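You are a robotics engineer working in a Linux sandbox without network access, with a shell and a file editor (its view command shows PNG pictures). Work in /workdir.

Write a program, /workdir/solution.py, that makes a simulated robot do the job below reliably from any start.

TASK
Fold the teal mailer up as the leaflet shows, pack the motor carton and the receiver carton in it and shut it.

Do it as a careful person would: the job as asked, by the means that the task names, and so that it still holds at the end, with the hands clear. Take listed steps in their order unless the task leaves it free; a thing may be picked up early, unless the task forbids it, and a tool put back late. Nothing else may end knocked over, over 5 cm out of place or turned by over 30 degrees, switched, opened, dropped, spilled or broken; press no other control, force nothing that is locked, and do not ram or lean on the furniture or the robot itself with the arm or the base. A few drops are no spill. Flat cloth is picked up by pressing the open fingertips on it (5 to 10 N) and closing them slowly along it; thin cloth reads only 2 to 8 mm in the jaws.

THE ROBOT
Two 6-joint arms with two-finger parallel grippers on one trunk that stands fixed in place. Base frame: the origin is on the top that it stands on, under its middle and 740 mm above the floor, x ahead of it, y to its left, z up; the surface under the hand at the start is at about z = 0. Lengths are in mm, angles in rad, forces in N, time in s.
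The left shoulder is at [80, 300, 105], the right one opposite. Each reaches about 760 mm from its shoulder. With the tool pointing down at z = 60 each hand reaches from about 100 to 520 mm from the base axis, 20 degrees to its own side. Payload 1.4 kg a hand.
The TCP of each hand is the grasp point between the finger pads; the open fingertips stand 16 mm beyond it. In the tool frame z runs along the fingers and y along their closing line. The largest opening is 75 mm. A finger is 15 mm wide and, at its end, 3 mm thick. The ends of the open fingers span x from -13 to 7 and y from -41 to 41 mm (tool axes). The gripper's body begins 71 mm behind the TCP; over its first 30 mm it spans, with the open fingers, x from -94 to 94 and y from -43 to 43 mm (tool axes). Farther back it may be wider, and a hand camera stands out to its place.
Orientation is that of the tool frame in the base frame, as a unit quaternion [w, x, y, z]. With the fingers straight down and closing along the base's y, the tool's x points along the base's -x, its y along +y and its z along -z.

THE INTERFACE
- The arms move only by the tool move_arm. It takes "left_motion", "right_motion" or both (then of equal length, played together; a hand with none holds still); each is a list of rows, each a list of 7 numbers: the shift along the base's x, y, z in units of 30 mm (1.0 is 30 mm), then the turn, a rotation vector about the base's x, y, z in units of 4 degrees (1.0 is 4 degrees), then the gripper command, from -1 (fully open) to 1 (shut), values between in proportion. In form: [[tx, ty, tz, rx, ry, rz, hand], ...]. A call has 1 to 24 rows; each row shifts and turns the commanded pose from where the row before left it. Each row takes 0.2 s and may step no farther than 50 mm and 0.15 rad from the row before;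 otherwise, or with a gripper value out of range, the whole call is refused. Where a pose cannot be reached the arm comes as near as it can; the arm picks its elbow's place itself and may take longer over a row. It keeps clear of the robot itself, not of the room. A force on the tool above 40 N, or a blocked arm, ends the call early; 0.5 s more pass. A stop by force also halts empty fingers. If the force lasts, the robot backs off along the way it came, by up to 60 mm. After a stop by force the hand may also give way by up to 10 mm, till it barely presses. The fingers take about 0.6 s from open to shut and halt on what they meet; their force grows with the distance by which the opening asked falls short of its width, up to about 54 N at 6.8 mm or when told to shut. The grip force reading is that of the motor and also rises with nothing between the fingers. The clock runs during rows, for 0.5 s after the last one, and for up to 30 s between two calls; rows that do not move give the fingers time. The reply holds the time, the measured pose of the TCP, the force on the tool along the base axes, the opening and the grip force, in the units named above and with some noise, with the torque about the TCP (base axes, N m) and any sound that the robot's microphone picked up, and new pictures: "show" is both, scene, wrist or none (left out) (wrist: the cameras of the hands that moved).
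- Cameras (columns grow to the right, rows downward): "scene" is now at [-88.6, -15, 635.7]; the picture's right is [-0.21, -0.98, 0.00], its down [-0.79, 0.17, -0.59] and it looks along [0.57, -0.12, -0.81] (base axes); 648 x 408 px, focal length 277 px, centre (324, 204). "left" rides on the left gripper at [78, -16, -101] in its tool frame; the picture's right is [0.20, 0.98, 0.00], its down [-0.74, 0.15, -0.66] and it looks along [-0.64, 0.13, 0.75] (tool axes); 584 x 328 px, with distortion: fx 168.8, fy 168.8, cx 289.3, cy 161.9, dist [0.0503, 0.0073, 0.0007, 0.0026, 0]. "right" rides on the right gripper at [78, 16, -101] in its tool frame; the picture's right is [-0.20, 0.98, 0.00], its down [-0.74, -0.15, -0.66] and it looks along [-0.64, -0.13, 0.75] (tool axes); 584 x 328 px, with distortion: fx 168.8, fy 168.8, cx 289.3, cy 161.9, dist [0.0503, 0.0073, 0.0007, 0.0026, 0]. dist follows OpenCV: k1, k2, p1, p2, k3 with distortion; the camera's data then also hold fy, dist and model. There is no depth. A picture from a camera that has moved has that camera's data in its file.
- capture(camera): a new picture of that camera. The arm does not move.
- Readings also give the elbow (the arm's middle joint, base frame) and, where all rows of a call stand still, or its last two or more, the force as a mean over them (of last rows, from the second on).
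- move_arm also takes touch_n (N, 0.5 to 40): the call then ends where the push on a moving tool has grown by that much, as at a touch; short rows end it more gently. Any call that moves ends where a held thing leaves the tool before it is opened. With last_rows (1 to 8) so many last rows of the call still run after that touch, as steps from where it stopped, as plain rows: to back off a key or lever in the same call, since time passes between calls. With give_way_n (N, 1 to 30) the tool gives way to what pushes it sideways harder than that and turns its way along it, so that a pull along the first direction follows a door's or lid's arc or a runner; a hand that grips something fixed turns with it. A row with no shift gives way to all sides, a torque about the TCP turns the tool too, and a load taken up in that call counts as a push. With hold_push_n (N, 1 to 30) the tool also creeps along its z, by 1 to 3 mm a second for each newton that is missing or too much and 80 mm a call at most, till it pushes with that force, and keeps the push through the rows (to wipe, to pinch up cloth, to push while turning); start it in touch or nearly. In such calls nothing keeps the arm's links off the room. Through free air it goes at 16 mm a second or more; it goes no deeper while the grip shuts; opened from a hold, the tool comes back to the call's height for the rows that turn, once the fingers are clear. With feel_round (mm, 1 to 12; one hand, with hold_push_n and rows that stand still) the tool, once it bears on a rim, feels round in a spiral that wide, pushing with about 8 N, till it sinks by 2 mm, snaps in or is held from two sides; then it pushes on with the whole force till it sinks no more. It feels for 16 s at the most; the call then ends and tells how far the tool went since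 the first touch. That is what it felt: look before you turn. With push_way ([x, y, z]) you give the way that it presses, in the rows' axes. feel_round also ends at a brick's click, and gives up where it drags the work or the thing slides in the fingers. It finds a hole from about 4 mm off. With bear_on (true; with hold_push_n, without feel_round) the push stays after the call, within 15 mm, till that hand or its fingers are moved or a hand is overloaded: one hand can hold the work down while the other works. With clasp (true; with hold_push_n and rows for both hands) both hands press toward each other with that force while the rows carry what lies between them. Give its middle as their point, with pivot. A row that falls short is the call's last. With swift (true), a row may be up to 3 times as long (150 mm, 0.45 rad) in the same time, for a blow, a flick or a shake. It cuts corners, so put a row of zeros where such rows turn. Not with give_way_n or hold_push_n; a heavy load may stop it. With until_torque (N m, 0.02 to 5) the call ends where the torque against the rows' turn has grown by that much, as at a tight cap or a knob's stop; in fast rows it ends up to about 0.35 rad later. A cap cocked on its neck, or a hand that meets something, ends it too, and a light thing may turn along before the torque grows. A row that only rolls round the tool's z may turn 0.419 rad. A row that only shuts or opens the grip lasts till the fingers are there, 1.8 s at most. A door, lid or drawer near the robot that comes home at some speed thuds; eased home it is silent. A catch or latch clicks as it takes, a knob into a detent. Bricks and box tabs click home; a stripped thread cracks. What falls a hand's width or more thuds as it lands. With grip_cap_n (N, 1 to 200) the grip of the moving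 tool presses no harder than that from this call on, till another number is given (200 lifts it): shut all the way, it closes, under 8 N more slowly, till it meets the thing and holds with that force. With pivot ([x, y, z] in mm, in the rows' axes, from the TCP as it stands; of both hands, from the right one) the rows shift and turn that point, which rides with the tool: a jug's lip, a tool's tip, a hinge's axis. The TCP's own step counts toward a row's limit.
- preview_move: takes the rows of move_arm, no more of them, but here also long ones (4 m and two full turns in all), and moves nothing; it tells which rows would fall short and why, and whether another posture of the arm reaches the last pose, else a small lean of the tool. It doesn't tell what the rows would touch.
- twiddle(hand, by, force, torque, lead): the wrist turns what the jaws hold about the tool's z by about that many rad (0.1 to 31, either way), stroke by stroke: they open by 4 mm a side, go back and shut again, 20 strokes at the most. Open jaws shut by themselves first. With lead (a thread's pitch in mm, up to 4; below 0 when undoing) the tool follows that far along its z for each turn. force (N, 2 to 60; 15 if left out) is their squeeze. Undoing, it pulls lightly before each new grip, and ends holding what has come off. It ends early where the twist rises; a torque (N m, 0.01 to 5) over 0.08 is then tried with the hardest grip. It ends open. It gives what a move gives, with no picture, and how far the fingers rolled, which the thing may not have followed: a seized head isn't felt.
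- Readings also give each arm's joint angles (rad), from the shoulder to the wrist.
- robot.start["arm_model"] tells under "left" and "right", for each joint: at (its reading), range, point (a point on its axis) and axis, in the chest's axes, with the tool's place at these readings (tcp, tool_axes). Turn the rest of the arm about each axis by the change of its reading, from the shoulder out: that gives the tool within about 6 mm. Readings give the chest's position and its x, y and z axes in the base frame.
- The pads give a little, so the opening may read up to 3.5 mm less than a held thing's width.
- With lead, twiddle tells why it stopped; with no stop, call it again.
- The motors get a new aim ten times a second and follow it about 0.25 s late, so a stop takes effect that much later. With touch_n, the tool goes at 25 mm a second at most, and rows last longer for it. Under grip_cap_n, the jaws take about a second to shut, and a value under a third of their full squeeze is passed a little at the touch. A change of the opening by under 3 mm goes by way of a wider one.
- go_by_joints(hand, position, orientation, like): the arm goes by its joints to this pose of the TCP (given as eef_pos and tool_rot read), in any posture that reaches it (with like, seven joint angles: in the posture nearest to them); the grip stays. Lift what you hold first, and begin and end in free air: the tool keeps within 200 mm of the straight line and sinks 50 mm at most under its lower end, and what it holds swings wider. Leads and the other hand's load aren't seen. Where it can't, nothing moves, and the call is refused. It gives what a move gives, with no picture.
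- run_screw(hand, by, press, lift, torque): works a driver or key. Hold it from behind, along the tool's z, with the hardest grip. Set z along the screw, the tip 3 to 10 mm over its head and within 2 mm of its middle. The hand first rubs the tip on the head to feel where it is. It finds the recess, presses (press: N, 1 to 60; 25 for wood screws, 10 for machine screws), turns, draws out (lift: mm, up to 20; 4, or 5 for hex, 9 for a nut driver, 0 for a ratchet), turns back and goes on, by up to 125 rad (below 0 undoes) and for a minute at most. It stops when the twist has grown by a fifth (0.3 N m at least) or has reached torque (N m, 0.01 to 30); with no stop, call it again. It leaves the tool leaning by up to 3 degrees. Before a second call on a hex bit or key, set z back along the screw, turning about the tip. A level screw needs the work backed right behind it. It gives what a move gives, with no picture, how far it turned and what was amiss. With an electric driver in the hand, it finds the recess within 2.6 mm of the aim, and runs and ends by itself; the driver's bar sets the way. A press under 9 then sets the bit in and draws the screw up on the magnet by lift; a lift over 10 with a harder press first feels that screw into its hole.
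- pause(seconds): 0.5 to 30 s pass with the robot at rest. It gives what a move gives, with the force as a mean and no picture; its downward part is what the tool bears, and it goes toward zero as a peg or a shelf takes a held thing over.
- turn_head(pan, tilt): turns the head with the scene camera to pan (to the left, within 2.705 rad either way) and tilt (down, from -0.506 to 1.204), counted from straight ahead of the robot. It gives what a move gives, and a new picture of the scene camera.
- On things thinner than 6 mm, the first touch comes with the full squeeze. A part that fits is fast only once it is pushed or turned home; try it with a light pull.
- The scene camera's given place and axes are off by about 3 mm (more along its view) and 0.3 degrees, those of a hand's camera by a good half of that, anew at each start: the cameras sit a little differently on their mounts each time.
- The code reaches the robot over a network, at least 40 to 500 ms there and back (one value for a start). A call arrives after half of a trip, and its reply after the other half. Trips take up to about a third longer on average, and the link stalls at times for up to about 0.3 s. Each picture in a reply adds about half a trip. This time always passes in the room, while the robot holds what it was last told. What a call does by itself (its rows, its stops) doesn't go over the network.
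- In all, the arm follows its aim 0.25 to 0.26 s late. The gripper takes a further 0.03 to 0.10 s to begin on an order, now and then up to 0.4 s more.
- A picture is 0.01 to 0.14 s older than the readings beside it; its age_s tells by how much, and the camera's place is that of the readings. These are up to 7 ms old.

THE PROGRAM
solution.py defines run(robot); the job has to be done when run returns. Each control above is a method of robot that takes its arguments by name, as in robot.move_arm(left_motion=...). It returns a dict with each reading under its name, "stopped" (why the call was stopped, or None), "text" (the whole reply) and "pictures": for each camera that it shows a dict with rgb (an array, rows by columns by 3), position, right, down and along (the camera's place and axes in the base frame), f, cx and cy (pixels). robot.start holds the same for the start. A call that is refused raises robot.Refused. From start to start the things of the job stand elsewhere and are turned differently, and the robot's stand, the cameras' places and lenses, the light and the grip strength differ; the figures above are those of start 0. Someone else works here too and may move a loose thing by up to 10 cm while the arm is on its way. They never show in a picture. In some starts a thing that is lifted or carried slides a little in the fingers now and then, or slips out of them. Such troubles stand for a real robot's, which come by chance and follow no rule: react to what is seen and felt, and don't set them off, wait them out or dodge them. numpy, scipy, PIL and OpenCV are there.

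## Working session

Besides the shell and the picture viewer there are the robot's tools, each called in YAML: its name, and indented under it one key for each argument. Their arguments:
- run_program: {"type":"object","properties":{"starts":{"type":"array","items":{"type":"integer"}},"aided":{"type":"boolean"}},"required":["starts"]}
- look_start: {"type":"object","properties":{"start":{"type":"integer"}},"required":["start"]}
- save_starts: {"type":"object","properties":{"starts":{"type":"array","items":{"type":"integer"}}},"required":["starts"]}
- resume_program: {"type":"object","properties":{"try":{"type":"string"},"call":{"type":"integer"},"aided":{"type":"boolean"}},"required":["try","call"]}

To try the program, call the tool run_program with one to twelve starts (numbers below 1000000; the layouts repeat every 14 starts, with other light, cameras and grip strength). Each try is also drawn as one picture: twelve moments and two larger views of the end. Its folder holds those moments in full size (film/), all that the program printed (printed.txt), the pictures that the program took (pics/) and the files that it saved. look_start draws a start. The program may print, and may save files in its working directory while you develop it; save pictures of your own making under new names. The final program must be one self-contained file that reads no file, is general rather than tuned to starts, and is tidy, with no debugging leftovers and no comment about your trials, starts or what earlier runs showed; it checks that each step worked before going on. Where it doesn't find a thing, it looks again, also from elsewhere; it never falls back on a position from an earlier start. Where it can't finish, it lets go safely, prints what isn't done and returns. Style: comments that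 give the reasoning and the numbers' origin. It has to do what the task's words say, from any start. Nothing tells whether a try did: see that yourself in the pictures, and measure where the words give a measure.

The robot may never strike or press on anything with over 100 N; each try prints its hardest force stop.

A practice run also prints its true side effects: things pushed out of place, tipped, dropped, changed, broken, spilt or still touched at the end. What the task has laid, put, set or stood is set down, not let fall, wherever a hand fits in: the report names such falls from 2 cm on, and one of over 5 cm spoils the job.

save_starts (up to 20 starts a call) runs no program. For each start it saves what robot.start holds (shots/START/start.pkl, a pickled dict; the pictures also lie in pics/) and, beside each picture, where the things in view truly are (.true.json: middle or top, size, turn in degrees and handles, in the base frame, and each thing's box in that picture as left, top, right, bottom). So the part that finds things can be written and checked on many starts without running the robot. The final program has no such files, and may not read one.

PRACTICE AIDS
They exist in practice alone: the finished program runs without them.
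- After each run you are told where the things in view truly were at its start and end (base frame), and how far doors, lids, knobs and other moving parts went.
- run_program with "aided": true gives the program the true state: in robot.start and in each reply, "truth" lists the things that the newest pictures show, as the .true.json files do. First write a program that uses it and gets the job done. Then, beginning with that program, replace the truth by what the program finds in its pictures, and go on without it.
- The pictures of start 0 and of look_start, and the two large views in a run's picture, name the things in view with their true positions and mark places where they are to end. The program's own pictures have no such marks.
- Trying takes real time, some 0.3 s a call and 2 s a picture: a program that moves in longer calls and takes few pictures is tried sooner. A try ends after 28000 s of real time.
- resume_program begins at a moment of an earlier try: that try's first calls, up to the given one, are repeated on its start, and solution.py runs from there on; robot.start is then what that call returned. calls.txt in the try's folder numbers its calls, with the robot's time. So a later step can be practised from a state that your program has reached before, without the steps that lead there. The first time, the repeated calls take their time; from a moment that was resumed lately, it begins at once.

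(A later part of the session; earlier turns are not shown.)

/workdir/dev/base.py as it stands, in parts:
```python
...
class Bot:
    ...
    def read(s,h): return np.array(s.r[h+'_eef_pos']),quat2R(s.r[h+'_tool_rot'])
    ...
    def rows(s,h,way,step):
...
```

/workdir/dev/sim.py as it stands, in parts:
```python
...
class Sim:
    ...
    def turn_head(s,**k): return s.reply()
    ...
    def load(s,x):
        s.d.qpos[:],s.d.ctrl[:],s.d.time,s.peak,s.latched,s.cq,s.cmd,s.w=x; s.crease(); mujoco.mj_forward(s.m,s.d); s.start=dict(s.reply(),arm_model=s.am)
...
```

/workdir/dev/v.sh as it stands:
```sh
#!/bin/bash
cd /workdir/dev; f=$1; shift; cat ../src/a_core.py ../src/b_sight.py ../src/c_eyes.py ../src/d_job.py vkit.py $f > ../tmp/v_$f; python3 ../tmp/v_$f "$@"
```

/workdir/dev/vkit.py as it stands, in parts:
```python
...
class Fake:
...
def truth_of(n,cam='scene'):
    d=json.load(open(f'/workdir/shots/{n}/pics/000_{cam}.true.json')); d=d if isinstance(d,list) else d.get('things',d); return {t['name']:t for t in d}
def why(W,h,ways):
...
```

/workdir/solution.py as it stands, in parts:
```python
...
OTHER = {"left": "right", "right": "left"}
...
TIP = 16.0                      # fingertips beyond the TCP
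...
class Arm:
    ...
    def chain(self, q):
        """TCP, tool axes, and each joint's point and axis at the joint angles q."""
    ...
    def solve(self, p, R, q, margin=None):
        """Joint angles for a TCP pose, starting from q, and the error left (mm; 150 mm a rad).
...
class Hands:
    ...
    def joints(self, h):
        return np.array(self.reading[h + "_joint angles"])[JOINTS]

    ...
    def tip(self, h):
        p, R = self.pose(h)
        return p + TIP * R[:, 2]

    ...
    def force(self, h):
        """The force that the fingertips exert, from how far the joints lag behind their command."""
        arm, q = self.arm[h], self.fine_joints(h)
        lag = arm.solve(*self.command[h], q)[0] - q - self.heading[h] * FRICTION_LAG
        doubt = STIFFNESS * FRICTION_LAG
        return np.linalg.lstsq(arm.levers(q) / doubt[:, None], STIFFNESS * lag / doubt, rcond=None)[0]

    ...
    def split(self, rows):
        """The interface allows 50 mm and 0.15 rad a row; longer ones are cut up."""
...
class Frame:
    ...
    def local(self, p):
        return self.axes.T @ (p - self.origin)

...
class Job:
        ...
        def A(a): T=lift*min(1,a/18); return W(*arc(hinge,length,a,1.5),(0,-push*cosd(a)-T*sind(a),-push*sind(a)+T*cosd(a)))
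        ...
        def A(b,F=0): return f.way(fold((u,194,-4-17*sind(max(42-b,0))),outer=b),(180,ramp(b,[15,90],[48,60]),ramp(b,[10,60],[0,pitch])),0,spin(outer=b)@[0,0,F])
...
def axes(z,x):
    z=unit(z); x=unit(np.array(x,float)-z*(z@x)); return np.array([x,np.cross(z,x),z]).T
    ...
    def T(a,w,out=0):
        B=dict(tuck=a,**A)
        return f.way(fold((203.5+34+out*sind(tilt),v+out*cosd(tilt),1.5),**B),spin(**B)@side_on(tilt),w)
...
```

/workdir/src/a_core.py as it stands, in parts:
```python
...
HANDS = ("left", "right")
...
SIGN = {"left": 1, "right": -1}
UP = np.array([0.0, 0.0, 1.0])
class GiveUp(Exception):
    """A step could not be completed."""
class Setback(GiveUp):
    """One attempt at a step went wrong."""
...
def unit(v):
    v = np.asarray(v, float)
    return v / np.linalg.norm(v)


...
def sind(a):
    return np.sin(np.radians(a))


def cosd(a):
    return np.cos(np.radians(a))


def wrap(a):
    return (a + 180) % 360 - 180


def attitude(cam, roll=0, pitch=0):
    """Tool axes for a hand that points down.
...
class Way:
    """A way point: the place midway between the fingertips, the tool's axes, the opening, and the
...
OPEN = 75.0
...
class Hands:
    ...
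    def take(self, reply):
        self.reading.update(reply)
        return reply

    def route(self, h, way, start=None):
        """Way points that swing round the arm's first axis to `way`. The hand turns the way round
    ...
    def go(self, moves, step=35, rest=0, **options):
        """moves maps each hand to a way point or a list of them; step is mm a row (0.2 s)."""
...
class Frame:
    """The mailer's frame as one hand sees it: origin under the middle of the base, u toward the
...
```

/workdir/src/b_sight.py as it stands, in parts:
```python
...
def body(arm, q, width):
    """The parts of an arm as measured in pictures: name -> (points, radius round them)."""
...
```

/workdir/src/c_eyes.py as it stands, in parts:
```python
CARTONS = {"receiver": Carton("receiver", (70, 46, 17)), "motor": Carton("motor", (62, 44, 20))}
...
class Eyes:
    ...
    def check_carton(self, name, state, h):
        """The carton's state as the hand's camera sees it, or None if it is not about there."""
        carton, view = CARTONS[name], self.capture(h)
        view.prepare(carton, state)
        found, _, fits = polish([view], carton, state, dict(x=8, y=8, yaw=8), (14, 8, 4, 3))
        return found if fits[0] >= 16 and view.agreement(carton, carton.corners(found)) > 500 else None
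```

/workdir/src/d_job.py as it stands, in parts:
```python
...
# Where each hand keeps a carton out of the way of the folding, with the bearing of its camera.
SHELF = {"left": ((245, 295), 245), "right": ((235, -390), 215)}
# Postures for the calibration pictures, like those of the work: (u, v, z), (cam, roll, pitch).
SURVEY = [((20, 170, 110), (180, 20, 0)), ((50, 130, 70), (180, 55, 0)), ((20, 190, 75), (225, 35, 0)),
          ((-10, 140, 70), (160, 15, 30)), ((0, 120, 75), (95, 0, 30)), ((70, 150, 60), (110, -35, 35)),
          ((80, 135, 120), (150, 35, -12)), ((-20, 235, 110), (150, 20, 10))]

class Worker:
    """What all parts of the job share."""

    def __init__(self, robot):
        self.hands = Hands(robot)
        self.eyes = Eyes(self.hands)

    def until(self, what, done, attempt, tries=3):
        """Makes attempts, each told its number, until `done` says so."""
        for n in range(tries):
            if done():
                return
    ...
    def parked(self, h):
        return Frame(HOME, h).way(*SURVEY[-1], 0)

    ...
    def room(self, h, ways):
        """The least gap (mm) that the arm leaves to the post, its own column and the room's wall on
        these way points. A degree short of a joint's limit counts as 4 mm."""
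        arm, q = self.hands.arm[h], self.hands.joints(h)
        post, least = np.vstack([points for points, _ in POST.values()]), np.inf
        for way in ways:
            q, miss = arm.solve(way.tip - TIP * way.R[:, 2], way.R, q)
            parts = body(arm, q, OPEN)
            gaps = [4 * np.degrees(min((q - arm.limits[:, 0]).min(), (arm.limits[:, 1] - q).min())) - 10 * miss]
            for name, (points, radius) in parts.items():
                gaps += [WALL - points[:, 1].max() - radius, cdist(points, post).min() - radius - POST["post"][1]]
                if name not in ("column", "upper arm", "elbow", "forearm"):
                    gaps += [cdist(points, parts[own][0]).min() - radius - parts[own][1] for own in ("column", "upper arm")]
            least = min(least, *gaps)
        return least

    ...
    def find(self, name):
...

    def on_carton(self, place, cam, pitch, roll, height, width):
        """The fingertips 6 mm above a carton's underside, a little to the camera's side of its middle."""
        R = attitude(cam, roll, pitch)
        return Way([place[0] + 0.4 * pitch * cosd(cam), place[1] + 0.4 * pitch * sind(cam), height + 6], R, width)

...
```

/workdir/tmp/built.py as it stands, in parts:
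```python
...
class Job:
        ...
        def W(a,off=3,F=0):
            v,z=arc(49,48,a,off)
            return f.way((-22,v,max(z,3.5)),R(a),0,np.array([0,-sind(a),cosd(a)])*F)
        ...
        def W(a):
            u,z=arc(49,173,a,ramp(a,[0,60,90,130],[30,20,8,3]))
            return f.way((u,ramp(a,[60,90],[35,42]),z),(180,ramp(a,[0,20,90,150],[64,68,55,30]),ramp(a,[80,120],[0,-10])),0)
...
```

```bash
cd /workdir && python3 - <<'E'
s=open('src/d_job.py').read()
a=s.index('SURVEY = '); b=s.index('\n\n\nclass Worker')
s=s[:a]+'''SURVEY = [((20, 170, 110), (180, 20, 0)), ((50, 125, 70), (180, 58, 0)), ((40, 170, 70), (220, 30, 0)),
          ((60, 110, 80), (160, 15, 25)), ((-20, 100, 75), (95, 0, 33)), ((90, 130, 60), (100, -30, 40)),
          ((20, 120, 90), (125, 35, 15)), ((-20, 235, 110), (150, 20, 10))]'''+s[b:]
s=s.replace("parts = body(arm, q, OPEN)","parts = body(arm, q, way.width)")
s=s[:s.index('    def on_carton')]+'''    def on_carton(self, place, cam, pitch, height, width):
        """The fingertips 6 mm above a carton's underside, a little to the camera's side of its middle."""
        return Way([place[0] + 0.4 * pitch * cosd(cam), place[1] + 0.4 * pitch * sind(cam), height + 6],
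                   attitude(cam, 0, pitch), width)

    def roomiest(self, h, place, cams, pitches, width):
        """Of these ways to come down on a place, the one with the most room: room, cam, pitch."""
        options = []
        for cam in cams:
            for pitch in pitches:
                above, low = (self.on_carton(place, cam, pitch, z, width) for z in (60, 0))
                room = self.room(h, self.hands.route(h, above) + [low])
                options.append((min(room, 25) - 0.05 * abs(pitch - 10), cam, pitch))
        return max(options)

    def slide_out(self, h, name, carton):
        """Where the open hand has no room, the shut fingertips press on the carton and slide it
        toward the open bench."""
        H, start = self.hands, np.array([carton["x"], carton["y"]])
        way = unit([230, 150 * SIGN[h]] - start)
        room, cam, pitch = self.roomiest(h, start, range(0, 360, 20), (-30, -15, 0), 0)
        if room < 5:
            raise GiveUp(f"the {name} carton lies out of reach")
        top = CARTONS[name].size[2]
        at = lambda d, z, force=(0, 0, 0): Way([*(start + d * way), top + z], attitude(cam, 0, pitch), 0, force)
        H.go({h: H.route(h, at(0, 45))})
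        H.go({h: [at(0, 8), at(0, 0, (0, 0, -5))]}, step=10, rest=1)
        H.go({h: [at(5, 0, (*(2 * way), -5)), at(100, 0, (*(2 * way), -5)), at(100, 0), at(100, 50)]}, step=10)

    def pick(self, name, pitches, hand=None):
        """Grips a carton across its short side and lifts it clear of the bench. Gives the hand and
        its pitch, or None where none of these pitches has room."""
        H, carton = self.hands, self.find(name)
        h = "left" if carton["y"] > -20 else "right"
        room, cam, pitch = self.roomiest(h, (carton["x"], carton["y"]), carton["yaw"] + np.array([0, 180]), pitches, OPEN)
        if room < 8:
            return h, carton, None
        H.go({h: H.route(h, self.on_carton((carton["x"], carton["y"]), cam, pitch, 50, OPEN))}, rest=1)
        seen = self.eyes.check_carton(name, carton, h)
        if not seen:
            raise Setback(f"the {name} carton has moved")
        place, cam = (seen["x"], seen["y"]), cam + wrap(seen["yaw"] - carton["yaw"])
        H.go({h: [self.on_carton(place, cam, pitch, z, OPEN) for z in (28, 0)]}, step=14, rest=1)
        H.go({h: Way(width=CARTONS[name].size[1] - 7)}, rest=3)
        H.go({h: Way(H.goal[h].tip + 14 * UP)}, step=10)
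        self.check_grip(h, name)
        return h, carton, pitch

    def check_grip(self, h, name):
        if abs(self.hands.width(h) - CARTONS[name].size[1] + 1) > 3.5:
            raise Setback(f"the {name} carton is not in the grip")

    def set_down(self, h, way, width):
        """Lowers the carton until it bears on what is under it, lets go and rises."""
        H = self.hands
        H.go({h: [Way(way.tip + 6 * UP, way.R), Way(way.tip, force=(0, 0, -3))]}, step=8, rest=1)
        H.go({h: Way(width=width, force=(0, 0, 0))}, rest=2)
        H.go({h: Way(way.tip - 70 * way.R[:, 2])}, step=20)

    def shelve(self, name):
        """Moves a carton to where it is out of the way and easy to take."""
        H = self.hands
        h, carton, pitch = self.pick(name, (-20, -10, 0, 10, 20))
        if pitch is None:
            self.slide_out(h, name, carton)
        else:
            width = H.goal[h].width
            H.go({h: H.route(h, self.on_carton(*SHELF[h], pitch, 14, width))}, step=22)
            self.check_grip(h, name)
            self.set_down(h, self.on_carton(*SHELF[h], pitch, 0, width), OPEN)
        H.go({h: H.route(h, self.parked(h))})

    def clear_bench(self):
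        for name in CARTONS:
            def aside():
                carton = self.find(name)
                return carton["y"] > 275 and carton["x"] > 180 or carton["y"] < -345
            self.until(f"making room for the mailer", aside, lambda n: self.shelve(name), 5)

    def wake(self):
        H = self.hands
        H.go({h: [Way(H.goal[h].tip + 25 * UP)] + H.route(h, self.parked(h), Way(H.goal[h].tip + 25 * UP, H.goal[h].R)) for h in HANDS})
        H.take(H.robot.turn_head(pan=0, tilt=1.2))
        self.calibrated = False
        self.until("calibrating the arms", lambda: self.calibrated, self.calibrate)
'''
s=s.replace('SHELF = {"left": ((245, 295), 245), "right": ((235, -390), 215)}','SHELF = {"left": ((245, 295), 235), "right": ((235, -390), 215)}')
open('src/d_job.py','w').write(s)
E
cd dev; cat > v6.py <<'E'
s=pickle.load(open('/workdir/shots/6/start.pkl','rb')); W=Worker(Fake(s)); H=W.hands
for h in HANDS: H.goal[h]=W.parked(h)
for x in (225,250):
  for p,a in SURVEY: print(p,a,why(W,'left',[W.parked('left'),Frame((x,-50,0),'left').way(p,a,0)])[:1],why(W,'right',[W.parked('right'),Frame((x,-50,0),'right').way(p,a,0)])[:1])
for n in (2,8): print(W.roomiest('left',truth_of(n)['receiver carton']['centre'][:2],range(0,360,20),(-30,-15,0),0))
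for x,y in [(215, 215), (390, 290), (330, 130)]: print([why(W,h,H.route(h, Frame((0, 0, 0), h).way((x, y, 125), (180, 10, 0), 0)))[:1] for h in HANDS])
for n in (0,1,3):
  s=pickle.load(open(f'/workdir/shots/{n}/start.pkl','rb')); W=Worker(Fake(s)); H=W.hands; print([why(W,h,H.route(h, W.parked(h),Way(H.goal[h].tip + 25 * UP, H.goal[h].R)))[:1] for h in HANDS])
print(np.array([w.tip for w in H.route('right',W.parked('right'),Way((190,-628,125),H.goal['right'].R))]))
E
./v.sh v6.py; cat ../runs/059_start6/calls.txt | tail -3 | cut -c1-200
```

```text
(20, 170, 110) (180, 20, 0) [('camera/upper arm', (28, 0))] [('camera/upper arm', (31, 0))]
(50, 125, 70) (180, 58, 0) [('camera/upper arm', (28, 0))] [('camera/upper arm', (31, 0))]
(40, 170, 70) (220, 30, 0) [('elbow/wall', (20, 1))] [('camera/upper arm', (31, 0))]
(60, 110, 80) (160, 15, 25) [('camera/upper arm', (28, 0))] [('camera/upper arm', (31, 0))]
(-20, 100, 75) (95, 0, 33) [('elbow/wall', (20, 1))] [('camera/column', (28, 1))]
(90, 130, 60) (100, -30, 40) [('elbow/wall', (10, 1))] [('camera/upper arm', (31, 0))]
(20, 120, 90) (125, 35, 15) [('camera/upper arm', (28, 0))] [('camera/upper arm', (31, 0))]
(-20, 235, 110) (150, 20, 10) [('camera/upper arm', (28, 0))] [('J4', (24, 1))]
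(20, 170, 110) (180, 20, 0) [('camera/upper arm', (28, 0))] [('camera/upper arm', (31, 0))]
(50, 125, 70) (180, 58, 0) [('camera/upper arm', (28, 0))] [('camera/upper arm', (31, 0))]
(40, 170, 70) (220, 30, 0) [('camera/upper arm', (28, 0))] [('camera/upper arm', (31, 0))]
(60, 110, 80) (160, 15, 25) [('camera/upper arm', (28, 0))] [('camera/upper arm', (31, 0))]
(-20, 100, 75) (95, 0, 33) [('camera/upper arm', (28, 0))] [('camera/upper arm', (31, 0))]
(90, 130, 60) (100, -30, 40) [('elbow/wall', (27, 1))] [('camera/upper arm', (31, 0))]
(20, 120, 90) (125, 35, 15) [('camera/upper arm', (28, 0))] [('camera/upper arm', (31, 0))]
(-20, 235, 110) (150, 20, 10) [('camera/upper arm', (28, 0))] [('camera/upper arm', (31, 0))]
(23.75, 160, -15)
(23.75, 160, -15)
[[('J4', (40, 7))], [('J4', (40, 7))]]
[[('J4', (16, 7))], [('J4', (16, 7))]]
[[('J4', (47, 7))], [('J4', (47, 7))]]
[[('J4', (28, 0))], [('J4', (29, 0))]]
[[('J4', (26, 0))], [('camera/upper arm', (30, 7))]]
[[('J4', (27, 0))], [('J4', (17, 0))]]
[[ 235.2 -578.3  123.1]
 [ 267.1 -523.9  121.2]
 [ 285.4 -467.8  119.4]
 [ 290.9 -413.1  117.5]
 [ 296.  -365.6  115.6]
 [ 304.1 -321.2  113.8]
 [ 278.5 -278.5  111.9]
 [ 215.  -255.   110. ]]
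223 550.5 s move_arm
224 553.4 s move_arm
225 553.9 s capture
```

```bash
cd /workdir/dev; cat > kit.py <<'E'


import pickle, time, os, traceback, builtins
np.set_printoptions(precision=1,suppress=True,linewidth=200)
LOG=[None]; VERB=[1]; CK={}
def log(*a):
    if LOG[0] is None: LOG[0]=open('log.txt','w')
    builtins.print(*a,file=LOG[0],flush=True)
def print(*a): builtins.print(*a); log('PRINT',*a)
def short(n):
    n=n[12:]
    for a,b in(('inner wall','inner'),('outer wall','outer'),('wall top','top'),('lid wing','wing'),('tuck flap','tuck'),(' wall','')): n=n.replace(a,b)
    w=n.split(' ',1)
    return OTHER[w[0]]+' '+w[1] if w[0] in OTHER else n
class Spy:
    def __init__(s,robot): s.r=robot; s.start=robot.start; s.Refused=robot.Refused; s.n=0; s.truth={}; s.t0=time.time(); s.note(robot.start)
    def note(s,r):
        for t in r.get('truth',[]): s.truth[t['name']]=dict(t,n=s.n)
    def __getattr__(s,k):
        f=getattr(s.r,k)
        def g(**a):
            r=f(**a); s.n+=1; s.note(r); s.t=r.get('t',0)
            ex=[l for l in r['text'].split('\n') if l and not any(k in l.split(':')[0] for k in('left_','right_','chest','head pan','allow a turn','pictures','taken','truth','so far')) and not l.startswith('t:')]
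            if ex: log(f'  #{s.n} TEXT',[l[:260] for l in ex])
            if r.get('pictures'): pickle.dump(dict(r=r,truth=s.truth,n=s.n),open(f'look{s.n:03d}.pkl','wb'),protocol=4)
            return r
        return g
    def place(s):
        m=s.truth.get('teal mailer'); return np.array([*m['centre'][:2],wrap(m['yaw']+90)]) if m else np.zeros(3)
    def angles(s): return {short(n):t['now'] for n,t in sorted(s.truth.items()) if 'now' in t and n.startswith('teal') and t['n']==s.n}
def after(cls,name,fn):
    old=getattr(cls,name)
    def new(s,*a,**k):
        r=old(s,*a,**k); fn(s,r,*a,**k); return r
    setattr(cls,name,new)
def before(cls,name,fn):
    old=getattr(cls,name)
    def new(s,*a,**k):
        fn(s,*a,**k); return old(s,*a,**k)
    setattr(cls,name,new)
def unreach(s,h,goal,miss,q):
    if getattr(s,'un',None)!=(s.robot.n,h): log('  UNREACH',h,goal.tip,round(miss,1),np.round(q,2).tolist())
    s.un=(s.robot.n,h)
before(Hands,'out_of_reach',unreach)
def elbow(s,rows,options):
    if 'left' in rows[0]:
        a=s.arm['left']; q=s.joints('left'); ey=0
        for r in rows[::2]:
            g=r['left'][1]; q=a.solve(g.tip-TIP*g.R[:,2],g.R,q)[0]; ey=max(ey,a.chain(q)[2][2][1])
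        if ey>350: log('  ELBOW',round(ey))
before(Hands,'send',elbow)
def went(s,r,moves,*a,**k):
    if VERB[0]>1:
        for h in moves:
            f=Frame(JOB[0].eyes.place(),h); t=s.tip(h)
            log(f" #{s.robot.n} t{s.reading['t']:.0f}",h[0],f.local(t),'err',f.axes.T@(t-s.goal[h].tip),'F',(f.axes.T@s.force(h)).round(),'w',s.width(h))
after(Hands,'go',went)
def told(s,r,*a,**k):
    R=s.hands.robot; A=R.angles(); old=s.__dict__.setdefault('old',{}); d=s.place()-R.place(); d[2]=wrap(d[2])
    ch={n:a for n,a in A.items() if n in s.state and (abs(a-old.get(n,(0,0))[0])>2.5 or abs(s[n]-old.get(n,(0,0))[1])>2.5)}; old.update({n:(a,s[n]) for n,a in ch.items()})
    log(f"#{R.n} t{R.t:.0f} LOOK",R.place(),'err',d,'tilt',R.truth.get('teal mailer',{}).get('tilt'),' '.join(f"{n.replace('left ','L').replace('right ','R')}={a:.0f}({s[n]:.0f})" for n,a in ch.items()),getattr(s,'note',''))
    s.__dict__.setdefault('hist',{})[R.n]=dict(s.state); pickle.dump((s.hands.robot.start['arm_model'],s.hist),open('states.pkl','wb'))
after(Eyes,'find_blank',told)
if hasattr(Eyes,'look'): after(Eyes,'look',told)
def cal(s,r,views):
    told(s,r); log('CAL',r,*[np.array([s[h,'joint',k] for k in range(6)]) for h in HANDS],*[np.array([s[c,k] for k in range(6)]) for c in('scene',)+HANDS])
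after(Eyes,'calibrate',cal)
def cart(s,r,name,*a):
    R=s.hands.robot; t=R.truth.get(name+' carton')
    log(f'#{R.n} t{R.t:.0f} CARTON',name,t and (t['centre'],t['yaw'],t['tilt']),'wrist' if a else '', None if r is None or not t else np.array([r['x']-t['centre'][0],r['y']-t['centre'][1],wrap(2*(r['yaw']-t['yaw']))/2]))
after(Eyes,'find_carton',cart); after(Eyes,'check_carton',cart)
JOB=[None]
def keep(s,what,*a,**k):
    H=s.hands; R=H.robot; log(f'== #{R.n} t{H.reading["t"]:.0f} real {time.time()-R.t0:.0f}',what)
    g=lambda w:(w.tip,w.R,w.width,w.force)
    CK.setdefault(R.n,pickle.dumps(dict(command=H.command,heading=H.heading,goal={h:g(w) for h,w in H.goal.items()},offset={h:H.arm[h].offset for h in HANDS},truth=R.truth,
        reading={k:v for k,v in H.reading.items() if k!='pictures'},state=s.eyes.state,job={k:v for k,v in s.__dict__.items() if k not in('hands','eyes')})))
    pickle.dump(CK,open('ck.pkl','wb'))
before(Worker,'until',keep)
def begin(robot,cls,resume=None):
    R=Spy(robot); R.t=0
    if resume:
        CK.update({n:c for n,c in pickle.load(open(f'/workdir/runs/{resume[0]}/ck.pkl','rb')).items() if n<=resume[1]}); c=pickle.loads(CK[resume[1]])
        for k,v in c['reading'].items(): robot.start.setdefault(k,v)
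        robot.start['arm_model']=c['reading']['arm_model']
    J=JOB[0]=cls(R); H=J.hands
    if resume:
        R.n=resume[1]; R.truth=c['truth']; H.command=c['command']; H.heading=c['heading']; H.goal={h:Way(*w) for h,w in c['goal'].items()}; J.eyes.state=c['state']; J.__dict__.update(c['job'])
        for h in HANDS: H.arm[h].offset=c['offset'][h]
    return J
def guarded(f):
    try: f()
    except Exception: log(traceback.format_exc()); builtins.print(traceback.format_exc()[-300:])
    log('END real',round(time.time()-JOB[0].hands.robot.t0))
E
cat > n1.py <<'E'
def run(robot):
    J=begin(robot,Worker); VERB[0]=1
    guarded(lambda:(J.wake(),J.clear_bench()))
E
cat > b.sh <<'E'
#!/bin/bash
cd /workdir/dev; cat ../src/[a-e]_*.py kit.py "$@" > /workdir/solution.py; python3 -m py_compile /workdir/solution.py; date
E
chmod +x b.sh; ./b.sh n1.py
```

```text
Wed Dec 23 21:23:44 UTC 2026
```

run_program:
  starts: [0,8,7,4]
  aided: true

```text
start 0: the program ran to its end; ended at 60 s after 32 calls; force stops 0; side effects: none; picture: runs/060_start0/film.png
truly, at the start (base frame, mm): teal mailer middle [169.0, -106.0, 2.0], turned 96.0 degrees; motor carton middle [164.0, -414.0, 10.0], turned 34.0 degrees; teal mailer inside top [165.0, -106.0, 3.0], turned 96.0 degrees; receiver carton middle [247.0, 138.0, 9.0], turned -79.0 degrees; new propeller middle [242.0, -585.0, 17.0], turned 90.0 degrees; propeller block middle [242.0, -585.0, 9.0], turned 90.0 degrees; scrap tray middle [102.0, -570.0, 11.0], turned 90.0 degrees; wire guard middle [137.0, -800.0, 93.0], turned 90.0 degrees; cracked propeller middle [137.0, -800.0, 67.0], turned 90.0 degrees; teal mailer right inner wall middle [150.0, 74.0, 2.0], turned to -0.0 degrees (shut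 90.0, open 0.0); teal mailer right front ear middle [236.0, 3.0, 2.0], turned to -0.0 degrees (shut 90.0, open 0.0); teal mailer left inner wall middle [187.0, -286.0, 2.0], turned to -0.0 degrees (shut 90.0, open 0.0); teal mailer right wall top middle [153.0, 41.0, 2.0], turned to -0.0 degrees (shut 90.0, open 0.0); testbed leaflet middle [-137.0, -800.0, 133.0], turned 90.0 degrees; teal mailer left wall top middle [184.0, -253.0, 2.0], turned to -0.0 degrees (shut 90.0, open 0.0); teal mailer right outer wall middle [157.0, 7.0, 2.0], turned to -0.0 degrees (shut 90.0, open 0.0)
truly, at the end (base frame, mm): teal mailer middle [169.0, -106.0, 2.0], turned 96.0 degrees; motor carton middle [164.0, -414.0, 10.0], turned 34.0 degrees; teal mailer inside top [165.0, -106.0, 3.0], turned 96.0 degrees; receiver carton middle [247.0, 297.0, 9.0], turned 56.0 degrees; teal mailer left front ear middle [257.0, -199.0, 2.0], turned to -0.0 degrees (shut 90.0, open 0.0); teal mailer left outer wall middle [180.0, -219.0, 2.0], turned to -0.0 degrees (shut 90.0, open 0.0); teal mailer left wall top middle [184.0, -253.0, 2.0], turned to -0.0 degrees (shut 90.0, open 0.0); teal mailer left inner wall middle [187.0, -286.0, 2.0], turned to -0.0 degrees (shut 90.0, open 0.0); teal mailer left back ear middle [102.0, -215.0, 2.0], turned to 0.0 degrees (shut 90.0, open 0.0); teal mailer front wall middle [247.0, -98.0, 2.0], turned to 0.0 degrees (shut 90.0, open 0.0); teal mailer right inner wall middle [150.0, 74.0, 2.0], turned to -0.0 degrees (shut 90.0, open 0.0); teal mailer back wall middle [89.0, -114.0, 2.0], turned to -0.0 degrees (shut 90.0, open 0.0); teal mailer right wall top middle [153.0, 41.0, 2.0], turned to -0.0 degrees (shut 90.0, open 0.0); teal mailer left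 lid wing middle [22.0, -216.0, 2.0], turned to 0.0 degrees (shut 90.0, open 0.0); teal mailer right front ear middle [236.0, 3.0, 2.0], turned to -0.0 degrees (shut 90.0, open 0.0); teal mailer right outer wall middle [157.0, 7.0, 2.0], turned to -0.0 degrees (shut 90.0, open 0.0)
truly, parts that move: teal mailer right inner wall turns from 90 (shut) to 0 (open) degrees: -0 at the start, -0 to -0 on the way, -0 at the end; teal mailer right front ear turns from 90 (shut) to 0 (open) degrees: -0 at the start, -0 to -0 on the way, -0 at the end; teal mailer left inner wall turns from 90 (shut) to 0 (open) degrees: -0 at the start, -0 to -0 on the way, -0 at the end; teal mailer right wall top turns from 90 (shut) to 0 (open) degrees: -0 at the start, -0 to -0 on the way, -0 at the end; teal mailer left wall top turns from 90 (shut) to 0 (open) degrees: -0 at the start, -0 to -0 on the way, -0 at the end; teal mailer right outer wall turns from 90 (shut) to 0 (open) degrees: -0 at the start, -0 to -0 on the way, -0 at the end; teal mailer left outer wall turns from 90 (shut) to 0 (open) degrees: -0 at the start, -0 to -0 on the way, -0 at the end; teal mailer left front ear turns from 90 (shut) to 0 (open) degrees: -0 at the start, -0 to -0 on the way, -0 at the end
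^^^^^^^^^^
  File "solution.py", line 798, in until
    if done():
       ~~~~^^
  File "solution.py", line 942, in aside
    carton = self.find(name)
  File "solution.py", line 865, in find
    raise Setback(f"the {name} carton is not in sight")
<run_path>.Setback: the motor carton is not in sight

start 8: the program ran to its end; ended at 72 s after 38 calls; force stops 0; side effects: none; picture: runs/060_start8/film.png
truly, at the start (base frame, mm): teal mailer middle [206.0, -107.0, 2.0], turned 95.0 degrees; motor carton middle [228.0, -418.0, 10.0], turned 145.0 degrees; teal mailer inside top [202.0, -108.0, 3.0], turned 95.0 degrees; receiver carton middle [1.0, 131.0, 9.0], turned 98.0 degrees; new propeller middle [192.0, -635.0, 17.0], turned 90.0 degrees; propeller block middle [192.0, -635.0, 9.0], turned 90.0 degrees; scrap tray middle [52.0, -620.0, 11.0], turned 90.0 degrees; wire guard middle [87.0, -850.0, 93.0], turned 90.0 degrees; cracked propeller middle [87.0, -850.0, 67.0], turned 90.0 degrees; teal mailer right inner wall middle [190.0, 73.0, 2.0], turned to -0.0 degrees (shut 90.0, open 0.0); teal mailer right front ear middle [275.0, 0.0, 2.0], turned to -0.0 degrees (shut 90.0, open 0.0); teal mailer right wall top middle [193.0, 40.0, 2.0], turned to -0.0 degrees (shut 90.0, open 0.0); teal mailer left inner wall middle [222.0, -287.0, 2.0], turned to -0.0 degrees (shut 90.0, open 0.0); teal mailer right outer wall middle [196.0, 6.0, 2.0], turned to -0.0 degrees (shut 90.0, open 0.0); teal mailer left wall top middle [219.0, -255.0, 2.0], turned to -0.0 degrees (shut 90.0, open 0.0); teal mailer left outer wall middle [216.0, -221.0, 2.0], turned to -0.0 degrees (shut 90.0, open 0.0)
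truly, at the end (base frame, mm): teal mailer middle [206.0, -107.0, 2.0], turned 95.0 degrees; motor carton middle [228.0, -418.0, 10.0], turned 145.0 degrees; teal mailer inside top [202.0, -108.0, 3.0], turned 95.0 degrees; receiver carton middle [77.0, 138.0, 9.0], turned 99.0 degrees; teal mailer left wall top middle [219.0, -255.0, 2.0], turned to -0.0 degrees (shut 90.0, open 0.0); teal mailer right inner wall middle [190.0, 73.0, 2.0], turned to -0.0 degrees (shut 90.0, open 0.0); teal mailer left inner wall middle [222.0, -287.0, 2.0], turned to -0.0 degrees (shut 90.0, open 0.0); teal mailer left outer wall middle [216.0, -221.0, 2.0], turned to -0.0 degrees (shut 90.0, open 0.0); teal mailer right wall top middle [193.0, 40.0, 2.0], turned to -0.0 degrees (shut 90.0, open 0.0); teal mailer left front ear middle [293.0, -201.0, 2.0], turned to -0.0 degrees (shut 90.0, open 0.0); teal mailer right back ear middle [119.0, -13.0, 2.0], turned to 0.0 degrees (shut 90.0, open 0.0); teal mailer left back ear middle [137.0, -215.0, 2.0], turned to 0.0 degrees (shut 90.0, open 0.0); teal mailer right lid wing middle [41.0, -27.0, 2.0], turned to 0.0 degrees (shut 90.0, open 0.0); teal mailer right outer wall middle [196.0, 6.0, 2.0], turned to -0.0 degrees (shut 90.0, open 0.0); teal mailer front wall middle [285.0, -100.0, 2.0], turned to 0.0 degrees (shut 90.0, open 0.0); teal mailer back wall middle [127.0, -114.0, 2.0], turned to -0.0 degrees (shut 90.0, open 0.0)
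truly, parts that move: teal mailer right inner wall turns from 90 (shut) to 0 (open) degrees: -0 at the start, -0 to -0 on the way, -0 at the end; teal mailer right front ear turns from 90 (shut) to 0 (open) degrees: -0 at the start, -0 to -0 on the way, -0 at the end; teal mailer right wall top turns from 90 (shut) to 0 (open) degrees: -0 at the start, -0 to -0 on the way, -0 at the end; teal mailer left inner wall turns from 90 (shut) to 0 (open) degrees: -0 at the start, -0 to -0 on the way, -0 at the end; teal mailer right outer wall turns from 90 (shut) to 0 (open) degrees: -0 at the start, -0 to -0 on the way, -0 at the end; teal mailer left wall top turns from 90 (shut) to 0 (open) degrees: -0 at the start, -0 to -0 on the way, -0 at the end; teal mailer left outer wall turns from 90 (shut) to 0 (open) degrees: -0 at the start, -0 to -0 on the way, -0 at the end; teal mailer left back ear turns from 90 (shut) to 0 (open) degrees: 0 at the start, 0 to 0 on the way, 0 at the end
making room for the mailer: a pose was out of reach
making room for the mailer: a pose was out of reach
making room for the mailer: a pose was out of reach
    ~~~~~~~~~^^^^^^^^^^^^^^^^^^^^
  File "solution.py", line 990, in new
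    fn(s,*a,**k); return old(s,*a,**k)
                         ~~~^^^^^^^^^^
  File "solution.py", line 313, in send
    raise Setback(reply["stopped"] or "a pose was out of reach")
<run_path>.Setback: a pose was out of reach

start 7: the program ran to its end; ended at 78 s after 48 calls; force stops 0; side effects: none; picture: runs/060_start7/film.png
truly, at the start (base frame, mm): teal mailer middle [168.0, -59.0, 2.0], turned 61.0 degrees; motor carton middle [264.0, -241.0, 10.0], turned -136.0 degrees; teal mailer inside top [164.0, -58.0, 3.0], turned 61.0 degrees; receiver carton middle [101.0, 179.0, 9.0], turned 1.0 degrees; teal mailer right inner wall middle [255.0, 99.0, 2.0], turned to -0.0 degrees (shut 90.0, open 0.0); teal mailer left front ear middle [187.0, -186.0, 2.0], turned to -0.0 degrees (shut 90.0, open 0.0); teal mailer front wall middle [237.0, -98.0, 2.0], turned to 0.0 degrees (shut 90.0, open 0.0); teal mailer right wall top middle [239.0, 70.0, 2.0], turned to -0.0 degrees (shut 90.0, open 0.0); teal mailer right outer wall middle [223.0, 40.0, 2.0], turned to -0.0 degrees (shut 90.0, open 0.0); teal mailer right front ear middle [285.0, -8.0, 2.0], turned to -0.0 degrees (shut 90.0, open 0.0); teal mailer left outer wall middle [113.0, -159.0, 2.0], turned to -0.0 degrees (shut 90.0, open 0.0); teal mailer left wall top middle [96.0, -189.0, 2.0], turned to -0.0 degrees (shut 90.0, open 0.0); new propeller middle [242.0, -585.0, 17.0], turned 90.0 degrees; teal mailer left inner wall middle [80.0, -218.0, 2.0], turned to -0.0 degrees (shut 90.0, open 0.0); propeller block middle [242.0, -585.0, 9.0], turned 90.0 degrees; teal mailer right back ear middle [148.0, 67.0, 2.0], turned to 0.0 degrees (shut 90.0, open 0.0)
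truly, at the end (base frame, mm): teal mailer middle [168.0, -59.0, 2.0], turned 61.0 degrees; motor carton middle [264.0, -241.0, 10.0], turned -136.0 degrees; teal mailer inside top [164.0, -58.0, 3.0], turned 61.0 degrees; receiver carton middle [101.0, 179.0, 9.0], turned 1.0 degrees; teal mailer left front ear middle [187.0, -186.0, 2.0], turned to -0.0 degrees (shut 90.0, open 0.0); teal mailer left wall top middle [96.0, -189.0, 2.0], turned to -0.0 degrees (shut 90.0, open 0.0); teal mailer right inner wall middle [255.0, 99.0, 2.0], turned to -0.0 degrees (shut 90.0, open 0.0); teal mailer left inner wall middle [80.0, -218.0, 2.0], turned to -0.0 degrees (shut 90.0, open 0.0); teal mailer left outer wall middle [113.0, -159.0, 2.0], turned to -0.0 degrees (shut 90.0, open 0.0); teal mailer right wall top middle [239.0, 70.0, 2.0], turned to -0.0 degrees (shut 90.0, open 0.0); teal mailer front wall middle [237.0, -98.0, 2.0], turned to 0.0 degrees (shut 90.0, open 0.0); teal mailer right back ear middle [148.0, 67.0, 2.0], turned to 0.0 degrees (shut 90.0, open 0.0); teal mailer right lid wing middle [75.0, 99.0, 2.0], turned to 0.0 degrees (shut 90.0, open 0.0); teal mailer right outer wall middle [223.0, 40.0, 2.0], turned to -0.0 degrees (shut 90.0, open 0.0); teal mailer left back ear middle [50.0, -111.0, 2.0], turned to 0.0 degrees (shut 90.0, open 0.0); teal mailer right front ear middle [285.0, -8.0, 2.0], turned to -0.0 degrees (shut 90.0, open 0.0)
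truly, parts that move: teal mailer right inner wall turns from 90 (shut) to 0 (open) degrees: -0 at the start, -0 to -0 on the way, -0 at the end; teal mailer left front ear turns from 90 (shut) to 0 (open) degrees: -0 at the start, -0 to -0 on the way, -0 at the end; teal mailer front wall turns from 90 (shut) to 0 (open) degrees: 0 at the start, 0 to 0 on the way, 0 at the end; teal mailer right wall top turns from 90 (shut) to 0 (open) degrees: -0 at the start, -0 to -0 on the way, -0 at the end; teal mailer right outer wall turns from 90 (shut) to 0 (open) degrees: -0 at the start, -0 to -0 on the way, -0 at the end; teal mailer right front ear turns from 90 (shut) to 0 (open) degrees: -0 at the start, -0 to -0 on the way, -0 at the end; teal mailer left outer wall turns from 90 (shut) to 0 (open) degrees: -0 at the start, -0 to -0 on the way, -0 at the end; teal mailer left wall top turns from 90 (shut) to 0 (open) degrees: -0 at the start, -0 to -0 on the way, -0 at the end
making room for the mailer: a pose was out of reach
making room for the mailer: a pose was out of reach
making room for the mailer: a pose was out of reach
making room for the mailer: a pose was out of reach
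making room for the mailer: a pose was out of reach
~~^^^^^^^^^^^^^^^^^^^^^^^^^^^^^^^^^^^^^^^^^^^^^^^^^^^^^^^^^^^^^^^^^^^^^^
  File "solution.py", line 990, in new
    fn(s,*a,**k); return old(s,*a,**k)
                         ~~~^^^^^^^^^^
  File "solution.py", line 806, in until
    raise GiveUp(what)
<run_path>.GiveUp: making room for the mailer

start 4: the program ran to its end; ended at 54 s after 28 calls; force stops 0; side effects: none; picture: runs/060_start4/film.png
truly, at the start (base frame, mm): teal mailer middle [282.0, -81.0, 2.0], turned 55.0 degrees; motor carton middle [251.0, -448.0, 10.0], turned -119.0 degrees; teal mailer inside top [279.0, -79.0, 3.0], turned 55.0 degrees; receiver carton middle [308.0, 159.0, 9.0], turned 37.0 degrees; scrap tray middle [152.0, -620.0, 11.0], turned 90.0 degrees; new propeller middle [292.0, -635.0, 17.0], turned 90.0 degrees; teal mailer right inner wall middle [385.0, 67.0, 2.0], turned to -0.0 degrees (shut 90.0, open 0.0); teal mailer right wall top middle [366.0, 40.0, 2.0], turned to -0.0 degrees (shut 90.0, open 0.0); teal mailer right back ear middle [276.0, 46.0, 2.0], turned to 0.0 degrees (shut 90.0, open 0.0); teal mailer right lid wing middle [207.0, 86.0, 2.0], turned to 0.0 degrees (shut 90.0, open 0.0); teal mailer right outer wall middle [347.0, 12.0, 2.0], turned to -0.0 degrees (shut 90.0, open 0.0); teal mailer left inner wall middle [179.0, -230.0, 2.0], turned to -0.0 degrees (shut 90.0, open 0.0); wire guard middle [187.0, -850.0, 93.0], turned 90.0 degrees; cracked propeller middle [187.0, -850.0, 67.0], turned 90.0 degrees; teal mailer left wall top middle [197.0, -203.0, 2.0], turned to -0.0 degrees (shut 90.0, open 0.0); teal mailer left front ear middle [288.0, -209.0, 2.0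], turned to -0.0 degrees (shut 90.0, open 0.0)
truly, at the end (base frame, mm): teal mailer middle [282.0, -81.0, 2.0], turned 55.0 degrees; motor carton middle [251.0, -448.0, 10.0], turned -119.0 degrees; teal mailer inside top [279.0, -79.0, 3.0], turned 55.0 degrees; receiver carton middle [261.0, 292.0, 9.0], turned -126.0 degrees; teal mailer left inner wall middle [179.0, -230.0, 2.0], turned to -0.0 degrees (shut 90.0, open 0.0); teal mailer left wall top middle [197.0, -203.0, 2.0], turned to -0.0 degrees (shut 90.0, open 0.0); teal mailer left front ear middle [288.0, -209.0, 2.0], turned to -0.0 degrees (shut 90.0, open 0.0); teal mailer left outer wall middle [217.0, -175.0, 2.0], turned to -0.0 degrees (shut 90.0, open 0.0); teal mailer right lid wing middle [207.0, 86.0, 2.0], turned to 0.0 degrees (shut 90.0, open 0.0); teal mailer right back ear middle [276.0, 46.0, 2.0], turned to 0.0 degrees (shut 90.0, open 0.0); teal mailer left back ear middle [160.0, -120.0, 2.0], turned to 0.0 degrees (shut 90.0, open 0.0); teal mailer front wall middle [347.0, -127.0, 2.0], turned to 0.0 degrees (shut 90.0, open 0.0); teal mailer tuck flap middle [92.0, 51.0, 2.0], turned to -0.0 degrees (shut 90.0, open 0.0); teal mailer right inner wall middle [385.0, 67.0, 2.0], turned to -0.0 degrees (shut 90.0, open 0.0); teal mailer lid middle [153.0, 9.0, 2.0], turned to -0.0 degrees (shut 90.0, open 0.0); teal mailer right wall top middle [366.0, 40.0, 2.0], turned to -0.0 degrees (shut 90.0, open 0.0)
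truly, parts that move: teal mailer right inner wall turns from 90 (shut) to 0 (open) degrees: -0 at the start, -0 to -0 on the way, -0 at the end; teal mailer right wall top turns from 90 (shut) to 0 (open) degrees: -0 at the start, -0 to -0 on the way, -0 at the end; teal mailer right back ear turns from 90 (shut) to 0 (open) degrees: 0 at the start, 0 to 0 on the way, 0 at the end; teal mailer right lid wing turns from 90 (shut) to 0 (open) degrees: 0 at the start, 0 to 0 on the way, 0 at the end; teal mailer right outer wall turns from 90 (shut) to 0 (open) degrees: -0 at the start, -0 to -0 on the way, -0 at the end; teal mailer left inner wall turns from 90 (shut) to 0 (open) degrees: -0 at the start, -0 to -0 on the way, -0 at the end; teal mailer left wall top turns from 90 (shut) to 0 (open) degrees: -0 at the start, -0 to -0 on the way, -0 at the end; teal mailer left front ear turns from 90 (shut) to 0 (open) degrees: -0 at the start, -0 to -0 on the way, -0 at the end
```

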